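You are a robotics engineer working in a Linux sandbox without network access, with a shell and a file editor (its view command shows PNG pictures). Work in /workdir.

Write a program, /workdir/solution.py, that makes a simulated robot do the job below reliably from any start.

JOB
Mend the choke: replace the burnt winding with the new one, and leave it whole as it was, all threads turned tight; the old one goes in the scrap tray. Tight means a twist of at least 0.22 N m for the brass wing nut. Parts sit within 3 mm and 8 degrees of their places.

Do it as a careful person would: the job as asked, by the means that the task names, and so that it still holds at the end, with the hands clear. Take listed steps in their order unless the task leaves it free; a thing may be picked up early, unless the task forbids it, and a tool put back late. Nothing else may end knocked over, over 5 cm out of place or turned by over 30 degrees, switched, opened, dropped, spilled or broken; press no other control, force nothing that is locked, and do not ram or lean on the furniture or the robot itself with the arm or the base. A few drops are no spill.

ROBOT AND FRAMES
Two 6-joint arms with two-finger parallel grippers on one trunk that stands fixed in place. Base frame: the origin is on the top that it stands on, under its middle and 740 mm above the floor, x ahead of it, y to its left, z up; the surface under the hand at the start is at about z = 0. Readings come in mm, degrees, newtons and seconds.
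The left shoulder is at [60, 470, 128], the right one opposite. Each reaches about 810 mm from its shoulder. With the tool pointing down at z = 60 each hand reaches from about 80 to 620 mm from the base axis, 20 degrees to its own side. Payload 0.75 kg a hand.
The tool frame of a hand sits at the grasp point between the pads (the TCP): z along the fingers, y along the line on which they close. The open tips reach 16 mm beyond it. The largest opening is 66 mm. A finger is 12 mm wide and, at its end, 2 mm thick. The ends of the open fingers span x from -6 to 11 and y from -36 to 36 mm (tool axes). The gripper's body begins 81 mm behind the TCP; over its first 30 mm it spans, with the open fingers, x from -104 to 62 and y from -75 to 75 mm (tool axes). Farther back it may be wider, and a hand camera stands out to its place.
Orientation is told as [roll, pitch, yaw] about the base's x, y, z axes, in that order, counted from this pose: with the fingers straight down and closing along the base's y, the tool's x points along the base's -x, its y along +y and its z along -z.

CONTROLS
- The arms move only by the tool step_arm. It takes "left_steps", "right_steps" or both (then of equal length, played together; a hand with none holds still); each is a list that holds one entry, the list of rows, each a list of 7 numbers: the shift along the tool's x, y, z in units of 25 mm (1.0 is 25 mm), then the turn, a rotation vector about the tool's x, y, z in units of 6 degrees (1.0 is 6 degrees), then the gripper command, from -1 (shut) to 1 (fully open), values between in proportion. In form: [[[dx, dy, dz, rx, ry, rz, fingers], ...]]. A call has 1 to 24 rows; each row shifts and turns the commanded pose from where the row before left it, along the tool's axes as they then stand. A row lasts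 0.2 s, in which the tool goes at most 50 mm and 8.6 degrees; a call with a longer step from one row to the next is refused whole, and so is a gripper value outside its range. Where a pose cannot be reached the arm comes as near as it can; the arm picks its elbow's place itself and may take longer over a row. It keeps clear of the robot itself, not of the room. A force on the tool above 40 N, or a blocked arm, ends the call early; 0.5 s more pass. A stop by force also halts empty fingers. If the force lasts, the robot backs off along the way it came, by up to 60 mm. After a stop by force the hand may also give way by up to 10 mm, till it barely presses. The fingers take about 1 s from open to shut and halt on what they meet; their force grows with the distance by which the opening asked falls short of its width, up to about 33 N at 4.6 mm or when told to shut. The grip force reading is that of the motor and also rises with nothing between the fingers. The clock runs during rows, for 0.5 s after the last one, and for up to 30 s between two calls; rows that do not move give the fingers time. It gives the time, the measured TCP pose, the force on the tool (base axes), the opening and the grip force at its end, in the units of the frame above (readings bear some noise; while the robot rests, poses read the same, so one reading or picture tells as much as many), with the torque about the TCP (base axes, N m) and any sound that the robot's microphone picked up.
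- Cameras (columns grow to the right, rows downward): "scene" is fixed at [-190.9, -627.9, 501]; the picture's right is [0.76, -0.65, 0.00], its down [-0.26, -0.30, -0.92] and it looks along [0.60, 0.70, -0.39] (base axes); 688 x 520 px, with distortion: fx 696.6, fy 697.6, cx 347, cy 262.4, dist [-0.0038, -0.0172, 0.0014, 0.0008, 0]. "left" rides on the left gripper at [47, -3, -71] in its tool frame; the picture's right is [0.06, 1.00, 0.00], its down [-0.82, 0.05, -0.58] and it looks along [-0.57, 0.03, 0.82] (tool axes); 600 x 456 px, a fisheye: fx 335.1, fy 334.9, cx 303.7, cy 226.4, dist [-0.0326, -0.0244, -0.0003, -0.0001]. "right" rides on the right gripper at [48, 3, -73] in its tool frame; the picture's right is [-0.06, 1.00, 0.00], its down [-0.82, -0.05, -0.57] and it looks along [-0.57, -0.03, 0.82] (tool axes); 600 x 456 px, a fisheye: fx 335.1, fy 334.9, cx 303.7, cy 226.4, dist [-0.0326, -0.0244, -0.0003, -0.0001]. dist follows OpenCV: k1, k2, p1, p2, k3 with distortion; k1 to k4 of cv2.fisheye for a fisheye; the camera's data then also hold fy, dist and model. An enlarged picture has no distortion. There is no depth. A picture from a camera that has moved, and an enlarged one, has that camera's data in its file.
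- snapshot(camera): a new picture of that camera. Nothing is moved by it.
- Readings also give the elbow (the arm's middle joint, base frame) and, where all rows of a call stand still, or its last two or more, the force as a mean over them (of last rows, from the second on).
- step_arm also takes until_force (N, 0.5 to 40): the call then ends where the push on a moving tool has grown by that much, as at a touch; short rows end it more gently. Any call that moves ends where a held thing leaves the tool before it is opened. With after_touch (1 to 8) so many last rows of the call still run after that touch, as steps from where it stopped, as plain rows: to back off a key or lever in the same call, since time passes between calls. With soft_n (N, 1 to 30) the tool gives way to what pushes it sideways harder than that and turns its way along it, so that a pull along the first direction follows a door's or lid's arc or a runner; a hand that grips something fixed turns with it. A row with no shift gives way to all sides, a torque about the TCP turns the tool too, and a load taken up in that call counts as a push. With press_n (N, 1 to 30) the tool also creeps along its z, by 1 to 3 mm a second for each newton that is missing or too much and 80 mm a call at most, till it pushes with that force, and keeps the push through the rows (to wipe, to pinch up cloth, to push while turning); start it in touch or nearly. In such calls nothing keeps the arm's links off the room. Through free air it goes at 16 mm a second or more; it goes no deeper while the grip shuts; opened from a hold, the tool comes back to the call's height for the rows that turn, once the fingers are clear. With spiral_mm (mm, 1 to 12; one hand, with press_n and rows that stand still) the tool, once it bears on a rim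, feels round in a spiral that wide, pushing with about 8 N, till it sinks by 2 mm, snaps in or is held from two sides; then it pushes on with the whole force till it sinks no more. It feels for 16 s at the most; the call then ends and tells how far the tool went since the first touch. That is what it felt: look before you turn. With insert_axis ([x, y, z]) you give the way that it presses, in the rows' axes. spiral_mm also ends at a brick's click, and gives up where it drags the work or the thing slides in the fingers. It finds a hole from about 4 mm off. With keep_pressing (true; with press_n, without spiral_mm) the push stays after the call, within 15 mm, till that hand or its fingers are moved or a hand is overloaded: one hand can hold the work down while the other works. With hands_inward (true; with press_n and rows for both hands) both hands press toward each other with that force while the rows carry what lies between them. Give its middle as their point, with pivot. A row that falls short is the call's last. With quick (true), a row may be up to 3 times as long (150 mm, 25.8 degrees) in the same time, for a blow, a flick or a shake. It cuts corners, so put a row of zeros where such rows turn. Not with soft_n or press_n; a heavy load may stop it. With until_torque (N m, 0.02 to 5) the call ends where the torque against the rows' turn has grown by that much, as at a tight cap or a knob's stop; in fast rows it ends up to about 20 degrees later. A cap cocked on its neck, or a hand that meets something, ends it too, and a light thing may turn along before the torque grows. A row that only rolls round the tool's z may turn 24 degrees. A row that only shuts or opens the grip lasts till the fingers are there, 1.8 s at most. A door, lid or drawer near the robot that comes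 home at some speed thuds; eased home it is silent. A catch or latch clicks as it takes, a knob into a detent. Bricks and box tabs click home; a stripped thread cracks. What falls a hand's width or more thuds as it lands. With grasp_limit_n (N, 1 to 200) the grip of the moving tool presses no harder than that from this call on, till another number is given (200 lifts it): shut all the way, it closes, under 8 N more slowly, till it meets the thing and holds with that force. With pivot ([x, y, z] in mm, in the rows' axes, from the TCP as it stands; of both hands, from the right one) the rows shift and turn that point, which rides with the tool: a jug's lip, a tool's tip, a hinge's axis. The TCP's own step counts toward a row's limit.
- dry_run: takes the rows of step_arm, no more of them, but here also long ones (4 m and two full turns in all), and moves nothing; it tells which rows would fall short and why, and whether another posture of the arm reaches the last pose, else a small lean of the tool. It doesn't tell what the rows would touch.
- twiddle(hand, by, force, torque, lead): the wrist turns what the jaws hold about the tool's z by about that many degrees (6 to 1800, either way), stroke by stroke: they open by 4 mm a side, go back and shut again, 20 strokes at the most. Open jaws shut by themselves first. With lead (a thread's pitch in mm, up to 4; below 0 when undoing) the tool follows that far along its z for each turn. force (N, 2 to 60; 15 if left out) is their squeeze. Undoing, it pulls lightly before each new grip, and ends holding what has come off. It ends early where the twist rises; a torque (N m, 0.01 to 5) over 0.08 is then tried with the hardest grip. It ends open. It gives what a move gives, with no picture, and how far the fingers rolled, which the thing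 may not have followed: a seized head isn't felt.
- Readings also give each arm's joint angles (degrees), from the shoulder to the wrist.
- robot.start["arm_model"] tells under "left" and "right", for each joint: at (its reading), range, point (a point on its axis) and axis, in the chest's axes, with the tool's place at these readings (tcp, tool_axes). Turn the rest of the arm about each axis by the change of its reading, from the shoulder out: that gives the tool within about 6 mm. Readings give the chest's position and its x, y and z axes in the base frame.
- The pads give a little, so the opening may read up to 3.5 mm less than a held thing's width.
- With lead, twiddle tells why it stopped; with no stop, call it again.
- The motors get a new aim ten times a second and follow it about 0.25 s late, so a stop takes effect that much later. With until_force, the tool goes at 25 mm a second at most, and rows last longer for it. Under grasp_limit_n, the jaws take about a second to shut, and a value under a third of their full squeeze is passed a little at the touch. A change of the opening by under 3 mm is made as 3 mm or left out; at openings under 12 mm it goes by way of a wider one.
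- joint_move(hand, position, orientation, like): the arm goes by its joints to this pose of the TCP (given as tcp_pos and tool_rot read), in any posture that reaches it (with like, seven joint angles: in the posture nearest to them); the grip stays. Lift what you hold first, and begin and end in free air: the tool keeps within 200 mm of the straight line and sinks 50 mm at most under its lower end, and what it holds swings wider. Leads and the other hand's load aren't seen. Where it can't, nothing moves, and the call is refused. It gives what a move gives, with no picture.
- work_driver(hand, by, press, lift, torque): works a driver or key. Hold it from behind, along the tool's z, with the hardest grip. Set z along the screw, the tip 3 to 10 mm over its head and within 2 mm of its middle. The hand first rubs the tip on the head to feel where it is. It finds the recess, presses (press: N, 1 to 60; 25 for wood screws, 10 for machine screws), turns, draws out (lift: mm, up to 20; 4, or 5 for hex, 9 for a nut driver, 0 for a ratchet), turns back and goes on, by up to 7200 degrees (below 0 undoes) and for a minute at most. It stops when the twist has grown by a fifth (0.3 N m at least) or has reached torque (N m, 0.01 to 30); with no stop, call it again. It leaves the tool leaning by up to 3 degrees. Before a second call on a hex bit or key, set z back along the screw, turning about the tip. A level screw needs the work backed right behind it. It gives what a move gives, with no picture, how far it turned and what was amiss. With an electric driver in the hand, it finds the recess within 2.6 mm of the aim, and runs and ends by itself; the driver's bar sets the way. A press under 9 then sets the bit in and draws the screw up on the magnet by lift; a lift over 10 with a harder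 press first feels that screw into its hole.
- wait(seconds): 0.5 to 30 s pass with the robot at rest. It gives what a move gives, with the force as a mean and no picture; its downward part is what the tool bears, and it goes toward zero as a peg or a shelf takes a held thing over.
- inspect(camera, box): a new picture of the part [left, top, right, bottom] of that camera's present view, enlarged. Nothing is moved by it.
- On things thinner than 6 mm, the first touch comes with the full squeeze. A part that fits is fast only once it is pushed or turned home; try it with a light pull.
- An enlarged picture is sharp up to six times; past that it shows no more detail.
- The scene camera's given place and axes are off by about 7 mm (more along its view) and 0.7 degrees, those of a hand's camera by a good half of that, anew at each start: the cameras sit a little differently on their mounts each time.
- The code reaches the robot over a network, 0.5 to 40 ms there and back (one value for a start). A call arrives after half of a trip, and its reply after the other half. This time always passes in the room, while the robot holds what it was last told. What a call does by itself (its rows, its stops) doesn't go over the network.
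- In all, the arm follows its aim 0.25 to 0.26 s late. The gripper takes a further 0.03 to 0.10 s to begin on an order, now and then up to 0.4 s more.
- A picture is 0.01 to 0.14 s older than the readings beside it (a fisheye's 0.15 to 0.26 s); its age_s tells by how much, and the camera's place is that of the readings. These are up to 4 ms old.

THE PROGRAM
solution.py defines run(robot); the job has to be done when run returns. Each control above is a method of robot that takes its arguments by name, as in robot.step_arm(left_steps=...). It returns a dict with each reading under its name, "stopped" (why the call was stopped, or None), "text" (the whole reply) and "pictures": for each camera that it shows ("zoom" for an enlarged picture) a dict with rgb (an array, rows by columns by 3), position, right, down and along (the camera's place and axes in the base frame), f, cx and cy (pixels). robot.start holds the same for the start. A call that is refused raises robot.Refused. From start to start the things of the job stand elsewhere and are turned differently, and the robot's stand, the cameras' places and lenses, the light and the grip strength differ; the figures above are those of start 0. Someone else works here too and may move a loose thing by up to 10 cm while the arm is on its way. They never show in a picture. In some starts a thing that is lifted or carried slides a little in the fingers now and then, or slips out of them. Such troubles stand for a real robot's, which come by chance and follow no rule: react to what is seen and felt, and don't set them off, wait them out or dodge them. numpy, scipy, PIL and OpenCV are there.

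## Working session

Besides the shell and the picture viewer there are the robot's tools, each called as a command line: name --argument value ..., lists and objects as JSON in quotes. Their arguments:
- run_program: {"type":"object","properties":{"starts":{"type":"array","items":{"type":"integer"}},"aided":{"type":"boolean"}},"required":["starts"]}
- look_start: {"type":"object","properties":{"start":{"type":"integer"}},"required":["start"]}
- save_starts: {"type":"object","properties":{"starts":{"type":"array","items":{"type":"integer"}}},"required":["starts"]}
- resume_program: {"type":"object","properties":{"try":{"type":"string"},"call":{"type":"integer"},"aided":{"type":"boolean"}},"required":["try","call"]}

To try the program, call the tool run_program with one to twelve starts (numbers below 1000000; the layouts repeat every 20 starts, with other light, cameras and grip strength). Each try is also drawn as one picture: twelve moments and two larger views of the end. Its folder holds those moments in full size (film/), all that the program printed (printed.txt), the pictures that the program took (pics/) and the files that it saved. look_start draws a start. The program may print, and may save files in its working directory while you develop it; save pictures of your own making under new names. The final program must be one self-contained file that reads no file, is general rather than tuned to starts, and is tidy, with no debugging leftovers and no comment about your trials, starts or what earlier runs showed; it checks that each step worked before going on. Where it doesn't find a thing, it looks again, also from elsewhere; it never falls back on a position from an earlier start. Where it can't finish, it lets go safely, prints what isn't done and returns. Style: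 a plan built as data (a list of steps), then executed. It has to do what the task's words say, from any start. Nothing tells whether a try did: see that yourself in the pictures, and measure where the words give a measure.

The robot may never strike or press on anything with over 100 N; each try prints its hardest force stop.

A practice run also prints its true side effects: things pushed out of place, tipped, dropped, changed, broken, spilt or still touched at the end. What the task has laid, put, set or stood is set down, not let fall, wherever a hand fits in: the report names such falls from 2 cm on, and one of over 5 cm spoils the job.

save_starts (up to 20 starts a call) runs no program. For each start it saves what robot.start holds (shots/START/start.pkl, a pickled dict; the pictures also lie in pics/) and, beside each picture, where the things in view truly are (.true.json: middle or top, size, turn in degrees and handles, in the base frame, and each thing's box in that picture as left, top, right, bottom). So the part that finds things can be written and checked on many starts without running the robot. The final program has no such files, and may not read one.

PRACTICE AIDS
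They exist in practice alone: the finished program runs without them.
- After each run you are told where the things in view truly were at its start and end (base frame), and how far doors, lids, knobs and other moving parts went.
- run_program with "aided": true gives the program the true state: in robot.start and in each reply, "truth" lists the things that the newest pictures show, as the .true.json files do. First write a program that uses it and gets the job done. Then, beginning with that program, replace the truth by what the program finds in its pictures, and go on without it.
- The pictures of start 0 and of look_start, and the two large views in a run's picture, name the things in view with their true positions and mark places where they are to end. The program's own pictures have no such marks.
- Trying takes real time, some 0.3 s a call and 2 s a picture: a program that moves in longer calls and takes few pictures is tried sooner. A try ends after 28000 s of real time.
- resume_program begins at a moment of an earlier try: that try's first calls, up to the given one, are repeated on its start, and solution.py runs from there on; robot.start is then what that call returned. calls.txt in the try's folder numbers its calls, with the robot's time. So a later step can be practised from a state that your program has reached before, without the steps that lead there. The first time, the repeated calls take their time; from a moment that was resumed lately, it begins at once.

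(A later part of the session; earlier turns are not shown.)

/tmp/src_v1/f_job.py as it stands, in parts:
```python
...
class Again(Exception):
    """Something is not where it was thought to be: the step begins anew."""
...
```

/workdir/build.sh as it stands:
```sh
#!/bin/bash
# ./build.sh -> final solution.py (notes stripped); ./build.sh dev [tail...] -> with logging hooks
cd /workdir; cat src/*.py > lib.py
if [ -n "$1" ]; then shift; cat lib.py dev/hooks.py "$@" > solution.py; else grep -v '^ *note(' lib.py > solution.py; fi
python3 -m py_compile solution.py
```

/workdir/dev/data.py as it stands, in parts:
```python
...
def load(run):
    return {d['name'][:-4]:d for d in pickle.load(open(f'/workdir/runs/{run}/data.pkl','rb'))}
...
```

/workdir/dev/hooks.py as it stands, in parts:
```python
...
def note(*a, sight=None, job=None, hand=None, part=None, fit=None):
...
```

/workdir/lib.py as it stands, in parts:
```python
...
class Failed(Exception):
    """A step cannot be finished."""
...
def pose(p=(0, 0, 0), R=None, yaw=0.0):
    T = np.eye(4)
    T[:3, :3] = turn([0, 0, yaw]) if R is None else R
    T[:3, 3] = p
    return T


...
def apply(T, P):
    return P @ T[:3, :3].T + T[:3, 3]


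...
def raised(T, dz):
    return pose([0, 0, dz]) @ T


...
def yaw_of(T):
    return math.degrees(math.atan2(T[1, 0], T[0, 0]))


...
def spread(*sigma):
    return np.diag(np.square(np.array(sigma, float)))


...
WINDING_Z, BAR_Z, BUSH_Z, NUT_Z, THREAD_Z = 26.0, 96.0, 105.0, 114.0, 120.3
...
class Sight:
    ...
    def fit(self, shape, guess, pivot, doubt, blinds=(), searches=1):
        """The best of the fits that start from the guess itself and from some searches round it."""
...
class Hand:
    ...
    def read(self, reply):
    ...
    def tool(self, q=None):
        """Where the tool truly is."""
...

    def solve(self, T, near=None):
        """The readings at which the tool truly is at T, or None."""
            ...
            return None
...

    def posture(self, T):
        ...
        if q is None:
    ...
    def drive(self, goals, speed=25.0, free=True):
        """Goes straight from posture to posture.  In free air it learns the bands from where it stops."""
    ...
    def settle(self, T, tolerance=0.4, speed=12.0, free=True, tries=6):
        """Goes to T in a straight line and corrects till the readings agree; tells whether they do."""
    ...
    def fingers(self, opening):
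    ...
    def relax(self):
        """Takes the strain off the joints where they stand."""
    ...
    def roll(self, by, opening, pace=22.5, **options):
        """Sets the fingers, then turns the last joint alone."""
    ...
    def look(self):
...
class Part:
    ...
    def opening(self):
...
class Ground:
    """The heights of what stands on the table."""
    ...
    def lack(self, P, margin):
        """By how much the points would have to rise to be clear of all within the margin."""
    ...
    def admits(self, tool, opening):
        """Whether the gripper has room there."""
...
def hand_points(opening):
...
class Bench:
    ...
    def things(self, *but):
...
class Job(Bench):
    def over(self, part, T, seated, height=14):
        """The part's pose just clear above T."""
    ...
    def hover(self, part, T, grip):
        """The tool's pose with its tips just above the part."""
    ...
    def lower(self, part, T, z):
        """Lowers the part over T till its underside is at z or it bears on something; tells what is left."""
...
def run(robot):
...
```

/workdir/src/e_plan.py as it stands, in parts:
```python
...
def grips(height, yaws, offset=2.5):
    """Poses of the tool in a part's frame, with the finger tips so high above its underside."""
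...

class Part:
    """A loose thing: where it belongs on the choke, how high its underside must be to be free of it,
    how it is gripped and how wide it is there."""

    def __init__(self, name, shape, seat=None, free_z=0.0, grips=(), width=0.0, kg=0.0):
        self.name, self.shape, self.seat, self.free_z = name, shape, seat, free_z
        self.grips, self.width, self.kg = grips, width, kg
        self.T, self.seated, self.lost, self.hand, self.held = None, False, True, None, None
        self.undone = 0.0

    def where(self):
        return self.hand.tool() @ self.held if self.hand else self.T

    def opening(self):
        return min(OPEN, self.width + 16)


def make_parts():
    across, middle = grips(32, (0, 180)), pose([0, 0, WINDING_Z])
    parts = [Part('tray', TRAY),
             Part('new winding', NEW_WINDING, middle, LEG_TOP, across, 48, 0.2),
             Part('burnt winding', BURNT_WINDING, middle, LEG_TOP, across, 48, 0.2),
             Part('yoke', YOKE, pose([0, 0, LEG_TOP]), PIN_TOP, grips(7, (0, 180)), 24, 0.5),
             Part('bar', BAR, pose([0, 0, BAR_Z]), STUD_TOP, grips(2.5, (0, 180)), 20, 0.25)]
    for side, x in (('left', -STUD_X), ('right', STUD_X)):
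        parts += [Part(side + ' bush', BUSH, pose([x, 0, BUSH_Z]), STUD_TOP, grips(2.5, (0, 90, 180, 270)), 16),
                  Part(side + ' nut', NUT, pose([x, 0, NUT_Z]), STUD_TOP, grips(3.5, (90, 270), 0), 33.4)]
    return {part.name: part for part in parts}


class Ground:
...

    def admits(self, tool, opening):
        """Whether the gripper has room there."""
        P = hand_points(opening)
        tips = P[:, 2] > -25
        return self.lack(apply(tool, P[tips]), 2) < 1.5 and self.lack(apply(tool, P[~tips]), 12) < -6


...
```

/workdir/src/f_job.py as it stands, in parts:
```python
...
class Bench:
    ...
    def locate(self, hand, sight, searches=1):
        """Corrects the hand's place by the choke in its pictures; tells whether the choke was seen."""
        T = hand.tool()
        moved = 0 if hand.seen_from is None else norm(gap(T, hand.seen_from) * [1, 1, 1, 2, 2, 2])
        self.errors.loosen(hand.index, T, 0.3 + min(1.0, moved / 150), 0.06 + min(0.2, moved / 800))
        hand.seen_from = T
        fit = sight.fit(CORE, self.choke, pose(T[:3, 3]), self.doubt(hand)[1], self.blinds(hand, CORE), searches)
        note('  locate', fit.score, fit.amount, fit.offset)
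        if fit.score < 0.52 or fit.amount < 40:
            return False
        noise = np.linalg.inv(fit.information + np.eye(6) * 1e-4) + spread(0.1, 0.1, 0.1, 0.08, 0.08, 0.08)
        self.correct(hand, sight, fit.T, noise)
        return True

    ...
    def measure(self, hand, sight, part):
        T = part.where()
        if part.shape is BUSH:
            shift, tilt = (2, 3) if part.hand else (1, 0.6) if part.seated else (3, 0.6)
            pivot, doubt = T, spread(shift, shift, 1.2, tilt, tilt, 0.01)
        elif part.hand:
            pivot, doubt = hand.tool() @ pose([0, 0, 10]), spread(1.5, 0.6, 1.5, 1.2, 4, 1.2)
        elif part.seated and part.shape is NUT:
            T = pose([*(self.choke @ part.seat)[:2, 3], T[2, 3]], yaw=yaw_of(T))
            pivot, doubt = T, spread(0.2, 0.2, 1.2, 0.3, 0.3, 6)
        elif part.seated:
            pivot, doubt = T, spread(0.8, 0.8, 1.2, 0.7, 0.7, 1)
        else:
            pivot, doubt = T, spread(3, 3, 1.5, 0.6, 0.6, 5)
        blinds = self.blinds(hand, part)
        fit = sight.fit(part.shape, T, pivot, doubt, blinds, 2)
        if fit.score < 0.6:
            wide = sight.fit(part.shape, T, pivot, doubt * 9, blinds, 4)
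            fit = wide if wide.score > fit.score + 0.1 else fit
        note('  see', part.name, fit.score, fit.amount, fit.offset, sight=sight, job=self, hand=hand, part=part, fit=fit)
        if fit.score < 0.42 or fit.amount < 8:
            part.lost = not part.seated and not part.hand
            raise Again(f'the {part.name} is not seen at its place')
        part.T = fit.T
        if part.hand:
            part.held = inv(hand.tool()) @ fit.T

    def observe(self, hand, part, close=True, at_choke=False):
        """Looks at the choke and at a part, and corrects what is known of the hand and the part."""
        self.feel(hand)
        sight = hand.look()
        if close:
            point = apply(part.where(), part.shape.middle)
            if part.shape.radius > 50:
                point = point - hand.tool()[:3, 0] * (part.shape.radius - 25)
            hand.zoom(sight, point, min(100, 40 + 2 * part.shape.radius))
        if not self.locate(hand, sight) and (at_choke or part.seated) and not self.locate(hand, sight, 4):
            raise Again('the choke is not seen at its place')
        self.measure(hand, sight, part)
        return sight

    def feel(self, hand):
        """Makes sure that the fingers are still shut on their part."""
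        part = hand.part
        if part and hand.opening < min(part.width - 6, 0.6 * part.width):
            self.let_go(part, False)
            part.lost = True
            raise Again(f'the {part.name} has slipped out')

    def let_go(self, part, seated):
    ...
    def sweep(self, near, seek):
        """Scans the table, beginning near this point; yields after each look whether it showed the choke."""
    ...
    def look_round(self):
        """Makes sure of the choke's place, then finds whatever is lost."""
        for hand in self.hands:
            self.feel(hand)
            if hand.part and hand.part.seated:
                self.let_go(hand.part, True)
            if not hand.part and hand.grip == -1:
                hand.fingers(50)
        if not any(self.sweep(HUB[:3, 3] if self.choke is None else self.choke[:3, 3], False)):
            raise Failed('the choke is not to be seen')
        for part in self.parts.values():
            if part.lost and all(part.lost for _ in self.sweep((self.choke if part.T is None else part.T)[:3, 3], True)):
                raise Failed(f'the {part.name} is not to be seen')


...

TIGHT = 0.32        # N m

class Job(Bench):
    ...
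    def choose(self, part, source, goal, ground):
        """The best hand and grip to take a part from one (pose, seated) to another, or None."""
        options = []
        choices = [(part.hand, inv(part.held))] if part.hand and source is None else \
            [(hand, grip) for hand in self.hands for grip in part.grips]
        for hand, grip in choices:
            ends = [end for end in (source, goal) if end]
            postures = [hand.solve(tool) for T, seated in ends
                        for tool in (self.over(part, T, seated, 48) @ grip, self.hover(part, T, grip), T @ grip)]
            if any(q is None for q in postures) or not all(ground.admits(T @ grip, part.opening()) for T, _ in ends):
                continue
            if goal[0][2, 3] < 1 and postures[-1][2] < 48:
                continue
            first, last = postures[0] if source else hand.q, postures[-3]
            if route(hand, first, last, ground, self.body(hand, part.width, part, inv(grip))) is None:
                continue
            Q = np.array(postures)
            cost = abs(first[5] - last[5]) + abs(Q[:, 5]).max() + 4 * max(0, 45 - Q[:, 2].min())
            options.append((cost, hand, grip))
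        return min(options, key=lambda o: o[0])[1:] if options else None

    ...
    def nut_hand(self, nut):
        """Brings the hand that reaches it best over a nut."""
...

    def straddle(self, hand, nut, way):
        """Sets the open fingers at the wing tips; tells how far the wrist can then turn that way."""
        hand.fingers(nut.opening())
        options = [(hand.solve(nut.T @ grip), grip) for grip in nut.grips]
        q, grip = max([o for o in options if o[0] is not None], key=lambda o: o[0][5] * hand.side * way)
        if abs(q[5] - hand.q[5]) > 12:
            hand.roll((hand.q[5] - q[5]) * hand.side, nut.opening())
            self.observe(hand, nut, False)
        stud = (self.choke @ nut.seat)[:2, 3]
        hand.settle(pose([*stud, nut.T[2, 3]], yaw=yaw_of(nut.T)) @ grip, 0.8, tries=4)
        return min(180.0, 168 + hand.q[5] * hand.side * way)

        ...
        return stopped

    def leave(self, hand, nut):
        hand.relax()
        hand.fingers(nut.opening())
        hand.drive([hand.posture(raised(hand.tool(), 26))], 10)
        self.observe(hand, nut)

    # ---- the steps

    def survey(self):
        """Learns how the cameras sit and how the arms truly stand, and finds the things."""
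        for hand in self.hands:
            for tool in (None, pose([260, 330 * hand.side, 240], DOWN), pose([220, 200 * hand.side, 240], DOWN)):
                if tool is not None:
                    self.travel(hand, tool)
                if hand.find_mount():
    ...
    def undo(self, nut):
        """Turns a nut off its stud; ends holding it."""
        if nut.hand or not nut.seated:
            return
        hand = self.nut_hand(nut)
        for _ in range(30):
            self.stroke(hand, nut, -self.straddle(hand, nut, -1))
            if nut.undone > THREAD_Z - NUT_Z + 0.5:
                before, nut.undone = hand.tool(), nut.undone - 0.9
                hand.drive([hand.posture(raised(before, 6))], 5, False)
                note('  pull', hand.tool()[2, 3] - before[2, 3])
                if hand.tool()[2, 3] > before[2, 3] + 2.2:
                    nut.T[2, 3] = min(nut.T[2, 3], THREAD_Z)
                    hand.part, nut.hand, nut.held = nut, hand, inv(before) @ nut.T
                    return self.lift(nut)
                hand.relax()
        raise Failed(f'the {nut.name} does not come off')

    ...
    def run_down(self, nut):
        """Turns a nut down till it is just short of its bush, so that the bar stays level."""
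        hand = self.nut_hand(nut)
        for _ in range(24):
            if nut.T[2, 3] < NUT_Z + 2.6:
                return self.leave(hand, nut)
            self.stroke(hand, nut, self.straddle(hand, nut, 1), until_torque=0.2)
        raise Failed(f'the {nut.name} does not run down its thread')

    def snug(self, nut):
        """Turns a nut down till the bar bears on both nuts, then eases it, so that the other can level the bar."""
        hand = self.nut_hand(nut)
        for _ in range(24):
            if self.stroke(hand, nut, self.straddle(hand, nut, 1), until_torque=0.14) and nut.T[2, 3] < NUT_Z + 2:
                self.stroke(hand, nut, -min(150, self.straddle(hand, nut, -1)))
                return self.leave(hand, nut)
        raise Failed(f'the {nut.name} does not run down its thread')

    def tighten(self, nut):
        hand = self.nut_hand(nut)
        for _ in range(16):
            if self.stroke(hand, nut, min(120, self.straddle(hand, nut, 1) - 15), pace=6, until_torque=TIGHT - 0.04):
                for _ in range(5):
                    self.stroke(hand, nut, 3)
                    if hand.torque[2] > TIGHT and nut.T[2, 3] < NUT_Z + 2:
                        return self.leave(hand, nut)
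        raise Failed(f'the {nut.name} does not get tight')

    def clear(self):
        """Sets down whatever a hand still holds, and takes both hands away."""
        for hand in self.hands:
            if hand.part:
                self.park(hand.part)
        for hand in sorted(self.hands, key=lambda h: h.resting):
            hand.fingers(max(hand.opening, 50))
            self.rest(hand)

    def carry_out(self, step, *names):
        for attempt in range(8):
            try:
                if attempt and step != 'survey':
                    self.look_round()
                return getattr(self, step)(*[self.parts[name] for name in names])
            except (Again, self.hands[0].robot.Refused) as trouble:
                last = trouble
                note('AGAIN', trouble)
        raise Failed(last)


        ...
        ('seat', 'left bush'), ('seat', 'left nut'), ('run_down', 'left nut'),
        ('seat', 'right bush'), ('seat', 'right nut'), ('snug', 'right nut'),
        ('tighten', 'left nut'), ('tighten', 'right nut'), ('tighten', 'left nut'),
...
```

```bash
cd /workdir && cat > dev/plan.py <<'EOF'
from data import *
import lib
lib.note=lambda *a,**k:None
class Fake:
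    class Refused(Exception): pass
    def __init__(s,n): s.start=pickle.load(open(f'/workdir/shots/{n%20}/start.pkl','rb'))
def job_of(run,name):
    d=load(run)[name]; job=Job(Fake(int(run.split('start')[1])))
    job.choke=d['choke']
    for n,T in d['things'].items():
        p=job.parts[n]; p.T,p.lost,p.seated=T,False,T[2,3]>15
    return job
EOF
cat > /tmp/t.py <<'EOF'
import sys; sys.path.insert(0,'/workdir/dev')
from plan import *
job=job_of('012_start25','o091')
for n,p in job.parts.items(): print(n,p.T[:3,3],yaw_of(p.T))
part=job.parts['left nut']; ground=Ground(job.things(part))
seat=raised(job.choke@part.seat,THREAD_Z-NUT_Z)
for hand in job.hands:
  for grip in part.grips:
    print(hand.name,[hand.solve(t) for t in (job.over(part,part.T,False,48)@grip,job.hover(part,part.T,grip),part.T@grip)], ground.admits(part.T@grip,part.opening()))
    P=hand_points(part.opening()); tips=P[:,2]>-25; tool=part.T@grip
    print('   ',ground.lack(apply(tool,P[tips]),2),ground.lack(apply(tool,P[~tips]),12))
    for yaw in (0,90):
        T=seat@pose(yaw=yaw)
        print('  ',yaw,[hand.solve(t) is not None for t in (job.over(part,T,True,48)@grip,job.hover(part,T,grip),T@grip)], ground.admits(T@grip,part.opening()))
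EOF
python3 /tmp/t.py; sed -n '128,141p' runs/012_start25/log.txt | cut -c1-200 | sed 's/dq \[.*F/F/'
```

```text
tray [ 303.11 -241.55   -2.22] -96.7140756062224
new winding [275.59  31.96  26.08] -96.72615319643673
burnt winding [ 304.75 -241.74    2.82] -96.55188731678797
yoke [276.02  30.99  73.55] -96.90756070636708
bar [276.08  30.7   95.9 ] -96.96639012838352
left bush [285.95 117.51 104.98] -97.09398933093635
left nut [309.47 208.51   0.77] -109.93844239101053
right bush [ 357.9  -102.01    0.64] -96.81342739551889
right nut [ 191.4  -119.74    0.61] -100.34637537834638
left [array([ 46.19,   8.39, 111.24,   0.33,  60.94,  26.05]), array([ 46.19,  10.49, 112.98,   0.35,  57.1 ,  26.02]), array([ 46.19,  13.52, 114.79,   0.37,  52.26,  25.98])] False
    -4.248465991608974 0.10810643850797419
   0 [True, True, True] True
   90 [True, True, True] True
left [array([  46.19,    8.36,  111.28,    0.29,   60.85, -153.93]), array([  46.19,   10.47,  113.01,    0.3 ,   57.01, -153.95]), array([  46.19,   13.5 ,  114.83,    0.32,   52.17, -153.98])] False
    -4.178062037210804 5.805052724797093
   0 [True, True, True] True
   90 [True, True, True] True
right [None, None, None] False
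    -4.248465991608974 0.10810643850797419
   0 [False, False, False] True
   90 [False, False, False] True
right [None, None, None] False
    -4.178062037210804 5.805052724797093
   0 [False, False, False] True
   90 [False, False, False] True
STEP park left nut call 122 t 220.0
move left nut left [310. 210.   0.] -110.05
   drive l t=224 mv [ 10.7  97.5 -80.7] miss [-0.44 -0.66 -0.29 -0.16  0.09  0.15] dq [ 0.02  0.03  0.01  0.2  -0.11  0.08] bias [-0.08  0.89  0.15  0.07 -0.14 -0.08] band [0.14 0.95 0.36 0.13 0.14 0.
  locate 0.72 114.49 [-0.2  -0.65 -0.98 -0.25  0.17 -0.12]
  see left nut 0.76 164.17 [-0.05  0.01  0.06  0.1   0.09  0.01] o019.jpg err [ 0.3  0.4 -0. ] ttilt 1 at [309.9 210.1  48.3] yaw -109.8 tilt 0.2 held [-0.89 -0.08  1.28  0.45  0.6   0.59]
   drive l t=228 mv [ -0.7  -0.2 -39.1] miss [-0.62  0.36 -1.5   0.35  0.21  0.1 ] dq [ 0.07  0.3  -0.07 -0.05  0.19  0.19] bias [-0.08  0.74  0.17  0.08 -0.21 -0.1 ] band [0.14 0.94 0.36 0.13 0.14 0.
   drive l t=229 mv [ 0.4 -0.4 -9.4] miss [ 0.21 -0.43  1.76  0.3   0.29  0.03] dq [-0.01  0.07 -0.55  0.12  0.89 -0.12] bias [-0.08  0.74  0.17  0.08 -0.21 -0.1 ] band [0.14 0.94 0.36 0.13 0.14 0.14]
  lowered -1.00 [-0.04 -0.38 -0.23  0.31  0.29 -0.02]
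   drive l t=231 mv [-0.2  0.4 -3. ] miss [ 0.68 -1.19  3.01 -0.13 -0.03 -0.04] dq [-0.   -0.24 -0.39  0.11  0.49 -0.14] bias [-0.08  0.74  0.17  0.08 -0.21 -0.1 ] band [0.14 0.94 0.36 0.13 0.14 0.14]
  lowered -1.00 [ 0.5  -1.31 -0.22 -0.15 -0.01 -0.07]
   drive l t=235 mv [ 0.8  0.5 25.5] miss [-0.19 -0.75  2.03 -0.34 -0.22 -0.05] dq [ 0.08 -0.37  0.06  0.04 -0.09  0.01] bias [-0.1   0.93  0.16  0.07 -0.17 -0.1 ] band [0.14 0.92 0.36 0.13 0.14 0.14]
  locate 0.73 75.06 [0.18 0.37 0.38 0.03 0.07 0.05]
  see left nut 0.76 162.56 [ 0.26 -0.86  0.96 -0.63  0.21  0.1 ] o020.jpg err [-0.8 -0.3  0.5] ttilt 0 at [309.5 208.5   0.8] yaw -109.9 tilt 0.6
STEP park left bush call 133 t 235.0
```

```bash
cd /workdir && sed -n '797,808p' runs/012_start20/calls.txt | cut -c1-200; cat > solution.py <<'EOF'
def run(robot):
    out=[]
    for k in range(60):
        r=robot.step_arm(left_steps=[[[0,0,0,0,0,0.5,-1],[0]*6+[-1],[0]*6+[-1]]])
        extra=' '.join(l for l in r['text'].split('\n') if not l.startswith(('left_','right_','chest','t:','left joints')))
        out.append('%.0f:%.2f'%(r['left_joint angles'][6],r['left_wrist_torque'][2]))
        if r['stopped'] or any(w in r['text'].lower() for w in('crack','sound','heard')): out.append('['+extra[:150]+']')
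    print(' '.join(out)); print(r['text'][-400:])
EOF
```

```text
797 1209.1 s inspect
798 1211.9 s step_arm
799 1213.3 s step_arm
800 1214.7 s step_arm
801 1216.0 s step_arm
802 1217.0 s step_arm
803 1218.1 s step_arm
804 1220.6 s step_arm
805 1220.7 s snapshot
806 1220.7 s inspect
807 1222.1 s step_arm
808 1225.9 s step_arm
```

resume_program --try "012_start20" --call 800 --aided true

```text
start 20: the program ran to its end; ended at 1283 s after 60 calls; force stops 0; side effects: ch nut is still touched; picture: runs/013_start20/film.png
truly, at the start (base frame, mm): winding middle [320.0, 72.0, 49.0], turned -90.0 degrees; winding middle [477.0, 78.0, 23.0], turned -111.0 degrees; winding middle [320.0, -32.0, 49.0], turned -90.0 degrees; laminated iron yoke middle [320.0, 20.0, 85.0], turned -90.0 degrees; clamp bar middle [320.0, 20.0, 101.0], turned -90.0 degrees; white insulating bush middle [320.0, 106.0, 109.0], turned -90.0 degrees; white insulating bush middle [320.0, -66.0, 109.0], turned -90.0 degrees; brass wing nut middle [320.0, 106.0, 124.0], turned -90.0 degrees; brass wing nut middle [320.0, -66.0, 124.0], turned -90.0 degrees; burnt winding middle [320.0, 20.0, 49.0], turned -90.0 degrees; scrap tray top [380.0, -250.0, 4.0], turned -90.0 degrees; choke core middle [320.0, 20.0, 64.0], turned -90.0 degrees; scrap tray middle [380.0, -250.0, 16.0], turned -90.0 degrees
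truly, at the end (base frame, mm): winding middle [317.0, 70.0, 49.0], turned -89.0 degrees; winding middle [319.0, 18.0, 49.0], turned -89.0 degrees; winding middle [320.0, -34.0, 49.0], turned -89.0 degrees; laminated iron yoke middle [318.0, 19.0, 85.0], turned -89.0 degrees; clamp bar middle [319.0, 18.0, 100.0], turned -89.0 degrees; white insulating bush middle [316.0, 104.0, 109.0], turned -89.0 degrees; white insulating bush middle [321.0, -67.0, 109.0], turned -88.0 degrees; brass wing nut middle [316.0, 104.0, 124.0], turned -122.0 degrees; brass wing nut middle [321.0, -68.0, 124.0], turned -122.0 degrees; burnt winding middle [380.0, -250.0, 27.0], turned -90.0 degrees; scrap tray top [380.0, -250.0, 4.0], turned -90.0 degrees; choke core middle [318.0, 18.0, 64.0], turned -89.0 degrees; scrap tray middle [380.0, -250.0, 16.0], turned -90.0 degrees
10:0.34 7:0.33 4:0.24 0:0.11 -3:0.11 -6:-0.08 -10:-0.12 -12:-0.06 -15:-0.09 -18:-0.05 -21:-0.07 -24:-0.16 -28:-0.33 -31:-0.33 -34:-0.31 -37:-0.24 -40:-0.29 -43:-0.31 -46:-0.22 -48:-0.14 -51:0.04 -53:0.22 -56:0.29 -59:0.29 -62:0.32 -65:0.35 -68:0.41 -71:0.42 -74:0.42 -76:0.42 -80:0.39 -82:0.43 -86:0.40 -89:0.42 -92:0.42 -95:0.38 -98:0.39 -101:0.35 -104:0.35 -107:0.32 -110:0.33 -113:0.27 -116:0.26 -119:0.31 -122:0.26 -125:0.23 -128:0.28 -131:0.28 -135:0.08 -138:0.12 -141:0.02 -144:0.09 -147:0.02 -150:0.04 -153:0.07 -156:0.16 -159:0.05 -162:0.08 -165:-0.04 [stopped in row 3 (left hand): the held thing left the tool; the commanded pose is now the measured one] -168:0.05
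.0, -0.5, 0.7]
right_mean force: [0.17, -0.1, -0.1]
right_wrist_torque: [0.0, -0.02, -0.01]
right_gripper_width: 49.7
right_grasp_force: 0.0
right_joint angles: [36.0, -16.7, 0.0, 105.1, 2.0, 90.1, 33.6]
right_elbow: [37.0, -486.9, 433.1]
left joints allow a turn about the tool's z of: [0.0, -340.0]
chest position: [-0.2, -0.2, 127.7]
chest axes: [[1.0, 0.0, 0.0], [0.0, 1.0, 0.0], [0.0, 0.0, 1.0]]
```

```bash
cd /workdir && cat > solution.py <<'EOF'
import cv2, numpy as np
def run(robot):
    out=[]; ims=[]
    def shot():
        ims.append(cv2.resize(robot.inspect(camera='left',box=[220,130,400,310])['pictures']['zoom']['rgb'],(300,300)))
    shot()
    for k in range(14):
        r=robot.step_arm(left_steps=[[[0,0,0,0,0,0.5,-1],[0]*6+[-1],[0]*6+[-1]]])
        out.append('%.1f:%.2f/%.1f/%.0f'%(r['left_joint angles'][6],r['left_wrist_torque'][2],r['left_gripper_width'],r['left_grasp_force']))
        if k%2: shot()
    print(' '.join(out))
    cv2.imwrite('seq.png',np.vstack([np.hstack(ims[:4]),np.hstack(ims[4:8])])[...,::-1])
EOF
```

```text
(no output)
```

resume_program --try "012_start20" --call 800 --aided true

```text
start 20: the program ran to its end; ended at 1231 s after 22 calls; force stops 0; side effects: ch nut is still touched; picture: runs/014_start20/film.png
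truly, at the start (base frame, mm): winding middle [320.0, 72.0, 49.0], turned -90.0 degrees; winding middle [477.0, 78.0, 23.0], turned -111.0 degrees; winding middle [320.0, -32.0, 49.0], turned -90.0 degrees; laminated iron yoke middle [320.0, 20.0, 85.0], turned -90.0 degrees; clamp bar middle [320.0, 20.0, 101.0], turned -90.0 degrees; white insulating bush middle [320.0, 106.0, 109.0], turned -90.0 degrees; white insulating bush middle [320.0, -66.0, 109.0], turned -90.0 degrees; brass wing nut middle [320.0, 106.0, 124.0], turned -90.0 degrees; brass wing nut middle [320.0, -66.0, 124.0], turned -90.0 degrees; burnt winding middle [320.0, 20.0, 49.0], turned -90.0 degrees; scrap tray top [380.0, -250.0, 4.0], turned -90.0 degrees; choke core middle [320.0, 20.0, 64.0], turned -90.0 degrees; scrap tray middle [380.0, -250.0, 16.0], turned -90.0 degrees
truly, at the end (base frame, mm): winding middle [320.0, 70.0, 49.0], turned -90.0 degrees; winding middle [321.0, 18.0, 49.0], turned -90.0 degrees; winding middle [320.0, -34.0, 49.0], turned -90.0 degrees; laminated iron yoke middle [320.0, 19.0, 85.0], turned -90.0 degrees; clamp bar middle [321.0, 18.0, 100.0], turned -90.0 degrees; white insulating bush middle [320.0, 104.0, 109.0], turned -90.0 degrees; white insulating bush middle [321.0, -67.0, 109.0], turned -90.0 degrees; brass wing nut middle [320.0, 104.0, 124.0], turned -119.0 degrees; brass wing nut middle [320.0, -68.0, 124.0], turned -123.0 degrees; burnt winding middle [380.0, -250.0, 27.0], turned -90.0 degrees; scrap tray top [380.0, -250.0, 4.0], turned -90.0 degrees; choke core middle [320.0, 18.0, 64.0], turned -90.0 degrees; scrap tray middle [380.0, -250.0, 16.0], turned -90.0 degrees
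10.1:0.38/32.9/33 6.9:0.29/32.5/33 3.8:0.26/32.5/33 0.0:0.09/31.8/33 -2.9:0.08/31.8/33 -6.5:-0.10/30.8/33 -9.4:-0.12/20.6/33 -12.1:-0.06/20.3/33 -15.1:-0.08/19.9/33 -18.0:-0.07/19.2/33 -21.5:-0.13/18.9/33 -24.5:-0.18/18.5/33 -28.2:-0.32/16.4/33 -31.2:-0.29/15.7/33
```

View /workdir/runs/014_start20/seq.png

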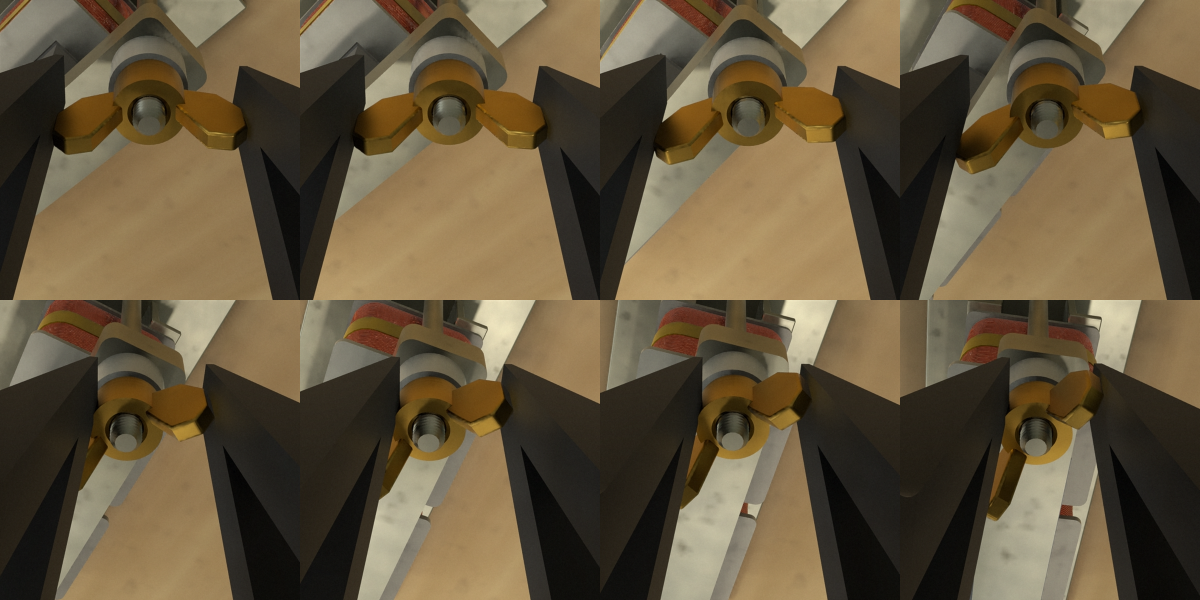

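```bash
cd /workdir && cat > solution.py <<'EOF'
import cv2, numpy as np
def run(robot):
    out=[]; ims=[]
    def shot():
        ims.append(cv2.resize(robot.inspect(camera='left',box=[220,130,400,310])['pictures']['zoom']['rgb'],(300,300)))
    g=0.5
    robot.step_arm(left_steps=[[[0]*6+[g]]+[[0,0,0,0,0,-3,g]]*5+[[0]*6+[g]]*2+[[0]*6+[-1]]])
    shot()
    for k in range(55):
        r=robot.step_arm(left_steps=[[[0,0,0,0,0,0.5,-1],[0]*6+[-1],[0]*6+[-1]]])
        out.append('%.0f:%.2f/%.1f'%(r['left_joint angles'][6],r['left_wrist_torque'][2],r['left_gripper_width']))
        extra=' '.join(l for l in r['text'].split('\n') if not l.startswith(('left','right','chest','t:')))
        if extra.strip(): out.append('['+extra[:150]+']')
        if k%5==4: shot()
    print(' '.join(out))
    cv2.imwrite('seq.png',np.vstack([np.hstack(ims[:4]),np.hstack(ims[4:8]),np.hstack(ims[8:12])])[...,::-1])
EOF
```

```text
(no output)
```

resume_program --try "012_start20" --call 800 --aided true

```text
start 20: the program ran to its end; ended at 1281 s after 68 calls; force stops 0; side effects: ch nut is still touched; picture: runs/015_start20/film.png
truly, at the start (base frame, mm): winding middle [320.0, 72.0, 49.0], turned -90.0 degrees; winding middle [477.0, 78.0, 23.0], turned -111.0 degrees; winding middle [320.0, -32.0, 49.0], turned -90.0 degrees; laminated iron yoke middle [320.0, 20.0, 85.0], turned -90.0 degrees; clamp bar middle [320.0, 20.0, 101.0], turned -90.0 degrees; white insulating bush middle [320.0, 106.0, 109.0], turned -90.0 degrees; white insulating bush middle [320.0, -66.0, 109.0], turned -90.0 degrees; brass wing nut middle [320.0, 106.0, 124.0], turned -90.0 degrees; brass wing nut middle [320.0, -66.0, 124.0], turned -90.0 degrees; burnt winding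 middle [320.0, 20.0, 49.0], turned -90.0 degrees; scrap tray top [380.0, -250.0, 4.0], turned -90.0 degrees; choke core middle [320.0, 20.0, 64.0], turned -90.0 degrees; scrap tray middle [380.0, -250.0, 16.0], turned -90.0 degrees
truly, at the end (base frame, mm): winding middle [305.0, 77.0, 49.0], turned -119.0 degrees; winding middle [281.0, 31.0, 49.0], turned -119.0 degrees; winding middle [255.0, -14.0, 49.0], turned -119.0 degrees; laminated iron yoke middle [280.0, 32.0, 85.0], turned -119.0 degrees; clamp bar middle [280.0, 30.0, 100.0], turned -119.0 degrees; white insulating bush middle [322.0, 106.0, 109.0], turned -120.0 degrees; white insulating bush middle [239.0, -44.0, 109.0], turned -119.0 degrees; brass wing nut middle [322.0, 106.0, 124.0], turned 109.0 degrees; brass wing nut middle [238.0, -44.0, 124.0], turned -153.0 degrees; burnt winding middle [380.0, -250.0, 27.0], turned -90.0 degrees; scrap tray top [380.0, -250.0, 4.0], turned -90.0 degrees; choke core middle [280.0, 31.0, 64.0], turned -119.0 degrees; scrap tray middle [380.0, -250.0, 16.0], turned -90.0 degrees
99:0.10/12.9 96:0.07/12.6 93:0.09/12.6 90:0.09/12.6 87:0.15/12.6 84:0.21/12.6 82:0.19/12.6 79:0.18/12.6 76:0.29/12.9 73:0.38/12.9 71:0.50/13.3 68:0.56/13.6 65:0.63/13.6 62:0.48/13.3 59:0.60/13.6 56:0.58/13.6 54:0.77/13.6 50:0.69/13.6 48:0.75/13.6 45:0.74/13.6 42:0.72/13.6 39:0.81/13.6 36:0.78/13.6 33:0.78/13.6 30:0.85/13.6 27:0.66/13.6 23:0.60/13.6 21:0.70/13.6 19:1.24/13.6 15:0.74/14.0 14:1.28/14.0 9:0.95/14.3 8:1.33/14.7 4:1.02/15.0 1:1.05/15.0 -2:1.14/15.4 -4:1.37/15.4 -8:1.11/15.7 -11:1.17/16.1 -15:0.79/16.1 -17:1.08/16.1 -20:1.23/16.4 -21:1.51/16.4 -25:1.48/16.8 -30:0.84/16.4 -31:1.37/16.4 -37:0.62/14.3 -39:0.90/14.7 -41:1.02/15.0 -43:1.34/15.4 -46:1.35/15.7 -52:0.64/14.7 -53:1.02/14.7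 -56:1.07/15.4 -58:1.22/15.7
```

View /workdir/runs/015_start20/seq.png

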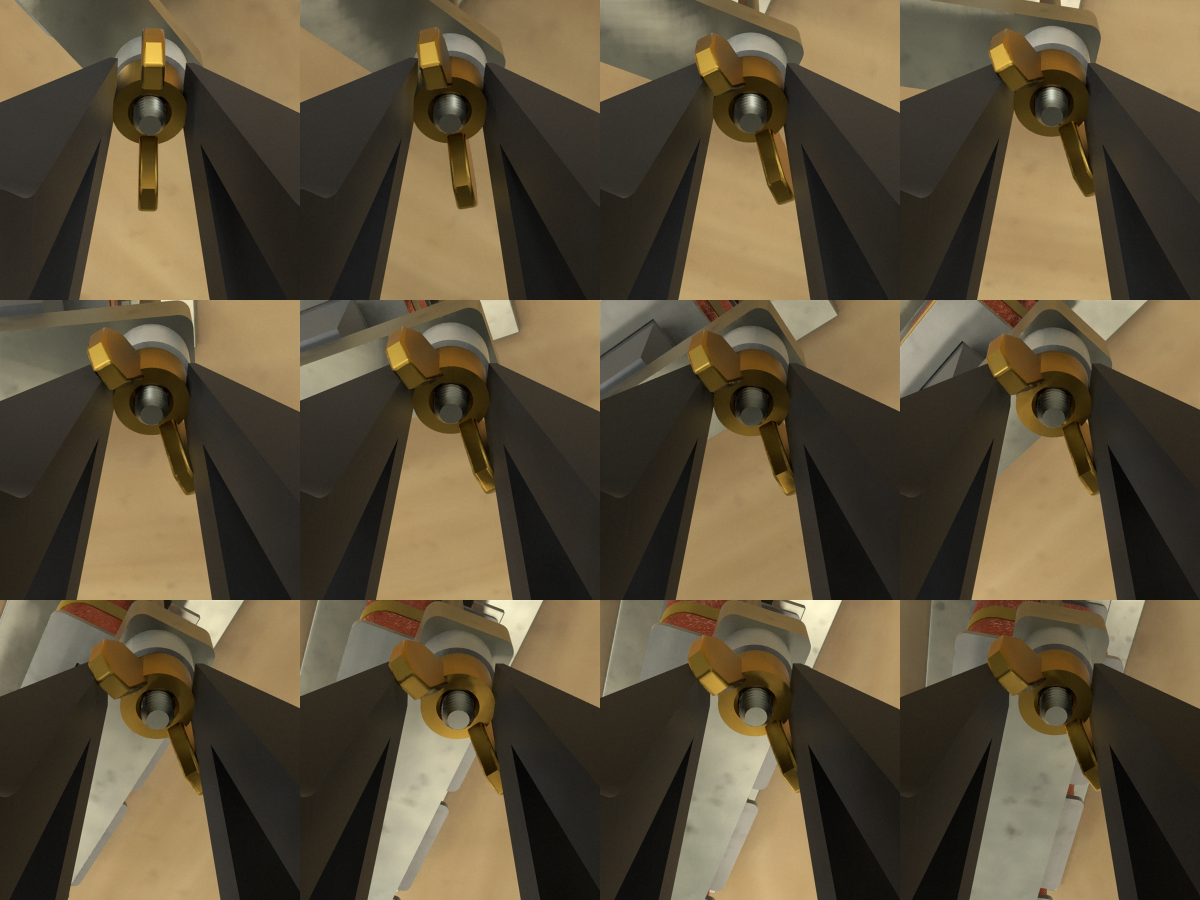

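```bash
cd /workdir
python3 - <<'EOF'
import re
p='src/f_job.py'; s=open(p).read()
def rep(a,b,cnt=1):
    global s
    assert s.count(a)>=1,a
    s=s.replace(a,b) if cnt==0 else s.replace(a,b,cnt)
rep("if fit.score < 0.52 or fit.amount < 40:","if fit.score < 0.52 + max(0, 40 - fit.amount) / 100 or fit.amount < 15:")
rep("spread(0.2, 0.2, 1.2, 0.3, 0.3, 6)","spread(0.2, 0.2, 1.2, 0.3, 0.3, 9)")
rep("part.lost = not part.seated and not part.hand","part.lost = not part.hand")
rep("if not self.locate(hand, sight) and (at_choke or part.seated) and not self.locate(hand, sight, 4):",
    "if not self.locate(hand, sight) and (at_choke or part.seated and not part.hand) and not self.locate(hand, sight, 4):")
rep("""        for hand in self.hands:
            self.feel(hand)
            if hand.part and hand.part.seated:
                self.let_go(hand.part, True)
            if not hand.part and hand.grip == -1:
                hand.fingers(50)
        if not any(self.sweep(""","""        if not any(self.sweep(""")
rep("TIGHT = 0.32        # N m","""TIGHT = 0.5         # N m as the wrist reads it: the 0.22 asked for, the joint's friction and a margin
WING_GRIPS, HUB_GRIPS = grips(3.5, (90, 270), 0), grips(1.5, (0, 180), 0)
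PLAY = 22.0         # so far the fingers slide round a tight nut's hub till they meet its wings""")
rep("""            if any(q is None for q in postures) or not all(ground.admits(T @ grip, part.opening()) for T, _ in ends):
                continue
            if goal[0][2, 3] < 1 and postures[-1][2] < 48:
                continue
""","""            if any(q is None for q in postures) or not all(ground.admits(T @ grip, part.opening(), 8) for T, _ in ends):
                continue
            if goal[0][2, 3] < 1 and (postures[-1][2] < 48 or not ground.admits(goal[0] @ grip, part.opening(), 22)):
                continue
""")
a=s.index("    def straddle("); b=s.index("    # ---- the steps")
s=s[:a]+'''    def straddle(self, hand, nut, way, grips):
        """Sets the open fingers round the nut; tells how far the wrist can then turn that way."""
        hand.fingers(nut.opening())
        options = [(hand.solve(nut.T @ grip), grip) for grip in grips]
        q, grip = max([o for o in options if o[0] is not None], key=lambda o: o[0][5] * hand.side * way)
        if abs(q[5] - hand.q[5]) > 12:
            hand.roll((hand.q[5] - q[5]) * hand.side, nut.opening())
            self.observe(hand, nut, False)
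        stud = (self.choke @ nut.seat)[:2, 3]
        hand.settle(pose([*stud, nut.T[2, 3]], yaw=yaw_of(nut.T)) @ grip, 0.8, tries=4)
        hand.fingers(0)
        note('  shut', hand.opening)
        if not (9 < hand.opening < 20 if grips is HUB_GRIPS else hand.opening > nut.width - 6):
            raise Again(f'the fingers missed the {nut.name}')
        return min(180.0, 168 + hand.q[5] * hand.side * way)

    def stroke(self, hand, nut, by, play=0.0, **options):
        """Turns the nut by the wrist; tells whether the twist stopped it."""
        before, opening = hand.q[5], hand.opening
        stopped = hand.roll(by, 0, **options)
        turned = (before - hand.q[5]) * hand.side - play
        nut.T = nut.T @ pose([0, 0, -turned / 360], yaw=-turned)
        nut.undone -= turned / 360
        note('  stroke', by, turned, hand.q[5], hand.opening, hand.torque, nut.T[2, 3])
        if hand.opening < opening - 6:
            raise Again(f'the fingers slid off the {nut.name}')
        return stopped

    def leave(self, hand, nut):
        hand.relax()
        hand.fingers(nut.opening())
        hand.drive([hand.posture(raised(hand.tool(), 26))], 10)
        self.observe(hand, nut)

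'''+s[b:]
rep("""        for _ in range(30):
            self.stroke(hand, nut, -self.straddle(hand, nut, -1))
""","""        if nut.undone < 0.3:
            self.stroke(hand, nut, -self.straddle(hand, nut, -1, HUB_GRIPS), -PLAY)
        for _ in range(30):
            self.stroke(hand, nut, -self.straddle(hand, nut, -1, WING_GRIPS))
""")
rep("self.stroke(hand, nut, self.straddle(hand, nut, 1), until_torque=0.2)","self.stroke(hand, nut, self.straddle(hand, nut, 1, WING_GRIPS), until_torque=0.15)")
a=s.index("    def snug("); b=s.index("    def clear(")
s=s[:a]+'''    def tighten(self, nut):
        """Turns a nut down till the twist rises, then on in small steps till the wrist reads that it is tight."""
        hand = self.nut_hand(nut)
        for _ in range(14):
            room = self.straddle(hand, nut, 1, HUB_GRIPS)
            end = hand.q[5] - room * hand.side
            if self.stroke(hand, nut, room - 20, pace=8, until_torque=0.22):
                nut.T = nut.T @ pose(yaw=PLAY)
                while (hand.q[5] - end) * hand.side > 0:
                    self.stroke(hand, nut, 4)
                    if hand.torque[2] > TIGHT:
                        self.leave(hand, nut)
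                        if nut.T[2, 3] > NUT_Z + 3:
                            raise Failed(f'the {nut.name} jams on its thread')
                        return
        raise Failed(f'the {nut.name} does not get tight')

'''+s[b:]
rep("""    def carry_out(self, step, *names):
        for attempt in range(8):
            try:
                if attempt and step != 'survey':
                    self.look_round()
""","""    def recover(self):
        \"\"\"Frees the hands from whatever was broken off, and looks round.\"\"\"
        for hand in self.hands:
            part = hand.part
            if part and self.holds(hand) and part.seated:
                if part.where()[2, 3] > part.free_z:
                    part.seated = False
                else:
                    self.lower(part, part.where(), part.seat[2, 3])
                    self.let_go(part, True)
            if not hand.part and hand.grip == -1:
                hand.fingers(50)
        self.look_round()

    def carry_out(self, step, *names):
        for attempt in range(8):
            try:
                if attempt and step != 'survey':
                    self.recover()
""")
rep("('seat', 'right nut'), ('snug', 'right nut'),","('seat', 'right nut'), ('run_down', 'right nut'),")
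rep("""        self.feel(hand)
        sight = hand.look()
        if close:""","""        if hand.part and not self.holds(hand):
            raise Again(f'the {part.name} has slipped out')
        sight = hand.look()
        if close:""")
rep('''    def feel(self, hand):
        """Makes sure that the fingers are still shut on their part."""
        part = hand.part
        if part and hand.opening < min(part.width - 6, 0.6 * part.width):
            self.let_go(part, False)
            part.lost = True
            raise Again(f'the {part.name} has slipped out')
''','''    def holds(self, hand):
        """Whether the fingers are still shut on their part; if not, it is lost."""
        part = hand.part
        if hand.opening < min(part.width - 6, 0.6 * part.width):
            self.let_go(part, False)
            part.lost = True
        return not part.lost
''')
open(p,'w').write(s)
p='src/e_plan.py'; s=open(p).read()
rep('''    def admits(self, tool, opening):
        """Whether the gripper has room there."""''','''    def admits(self, tool, opening, margin):
        """Whether the gripper has room there, its body with that margin."""''')
rep("self.lack(apply(tool, P[~tips]), 12) < -6","self.lack(apply(tool, P[~tips]), margin) < -6")
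rep("grips(3.5, (90, 270), 0), 33.4)","WING_GRIPS, 33.4)")
rep("""class Part:""","""WING_GRIPS, HUB_GRIPS = grips(3.5, (90, 270), 0), grips(1.5, (0, 180), 0)     # only the second bears much twist


class Part:""")
open(p,'w').write(s)
p='src/f_job.py'; s=open(p).read()
rep("WING_GRIPS, HUB_GRIPS = grips(3.5, (90, 270), 0), grips(1.5, (0, 180), 0)\n","")
open(p,'w').write(s)
EOF
grep -n "feel\|snug" src/*.py; ./build.sh dev && python3 /dev/stdin <<'EOF'
import sys; sys.path.insert(0,'/workdir/dev')
from plan import *
job=job_of('012_start25','o091')
part=job.parts['left nut']; ground=Ground(job.things(part))
seat=raised(job.choke@part.seat,THREAD_Z-NUT_Z)
print(job.choose(part,(part.T,False),(seat,True),ground))
EOF
```

```text
(<lib.Hand object at 0x7f7a512346e0>, array([[-0. , -1. ,  0. ,  0. ],
       [-1. ,  0. ,  0. ,  0. ],
       [ 0. ,  0. , -1. , 19.5],
       [ 0. ,  0. ,  0. ,  1. ]]))
```

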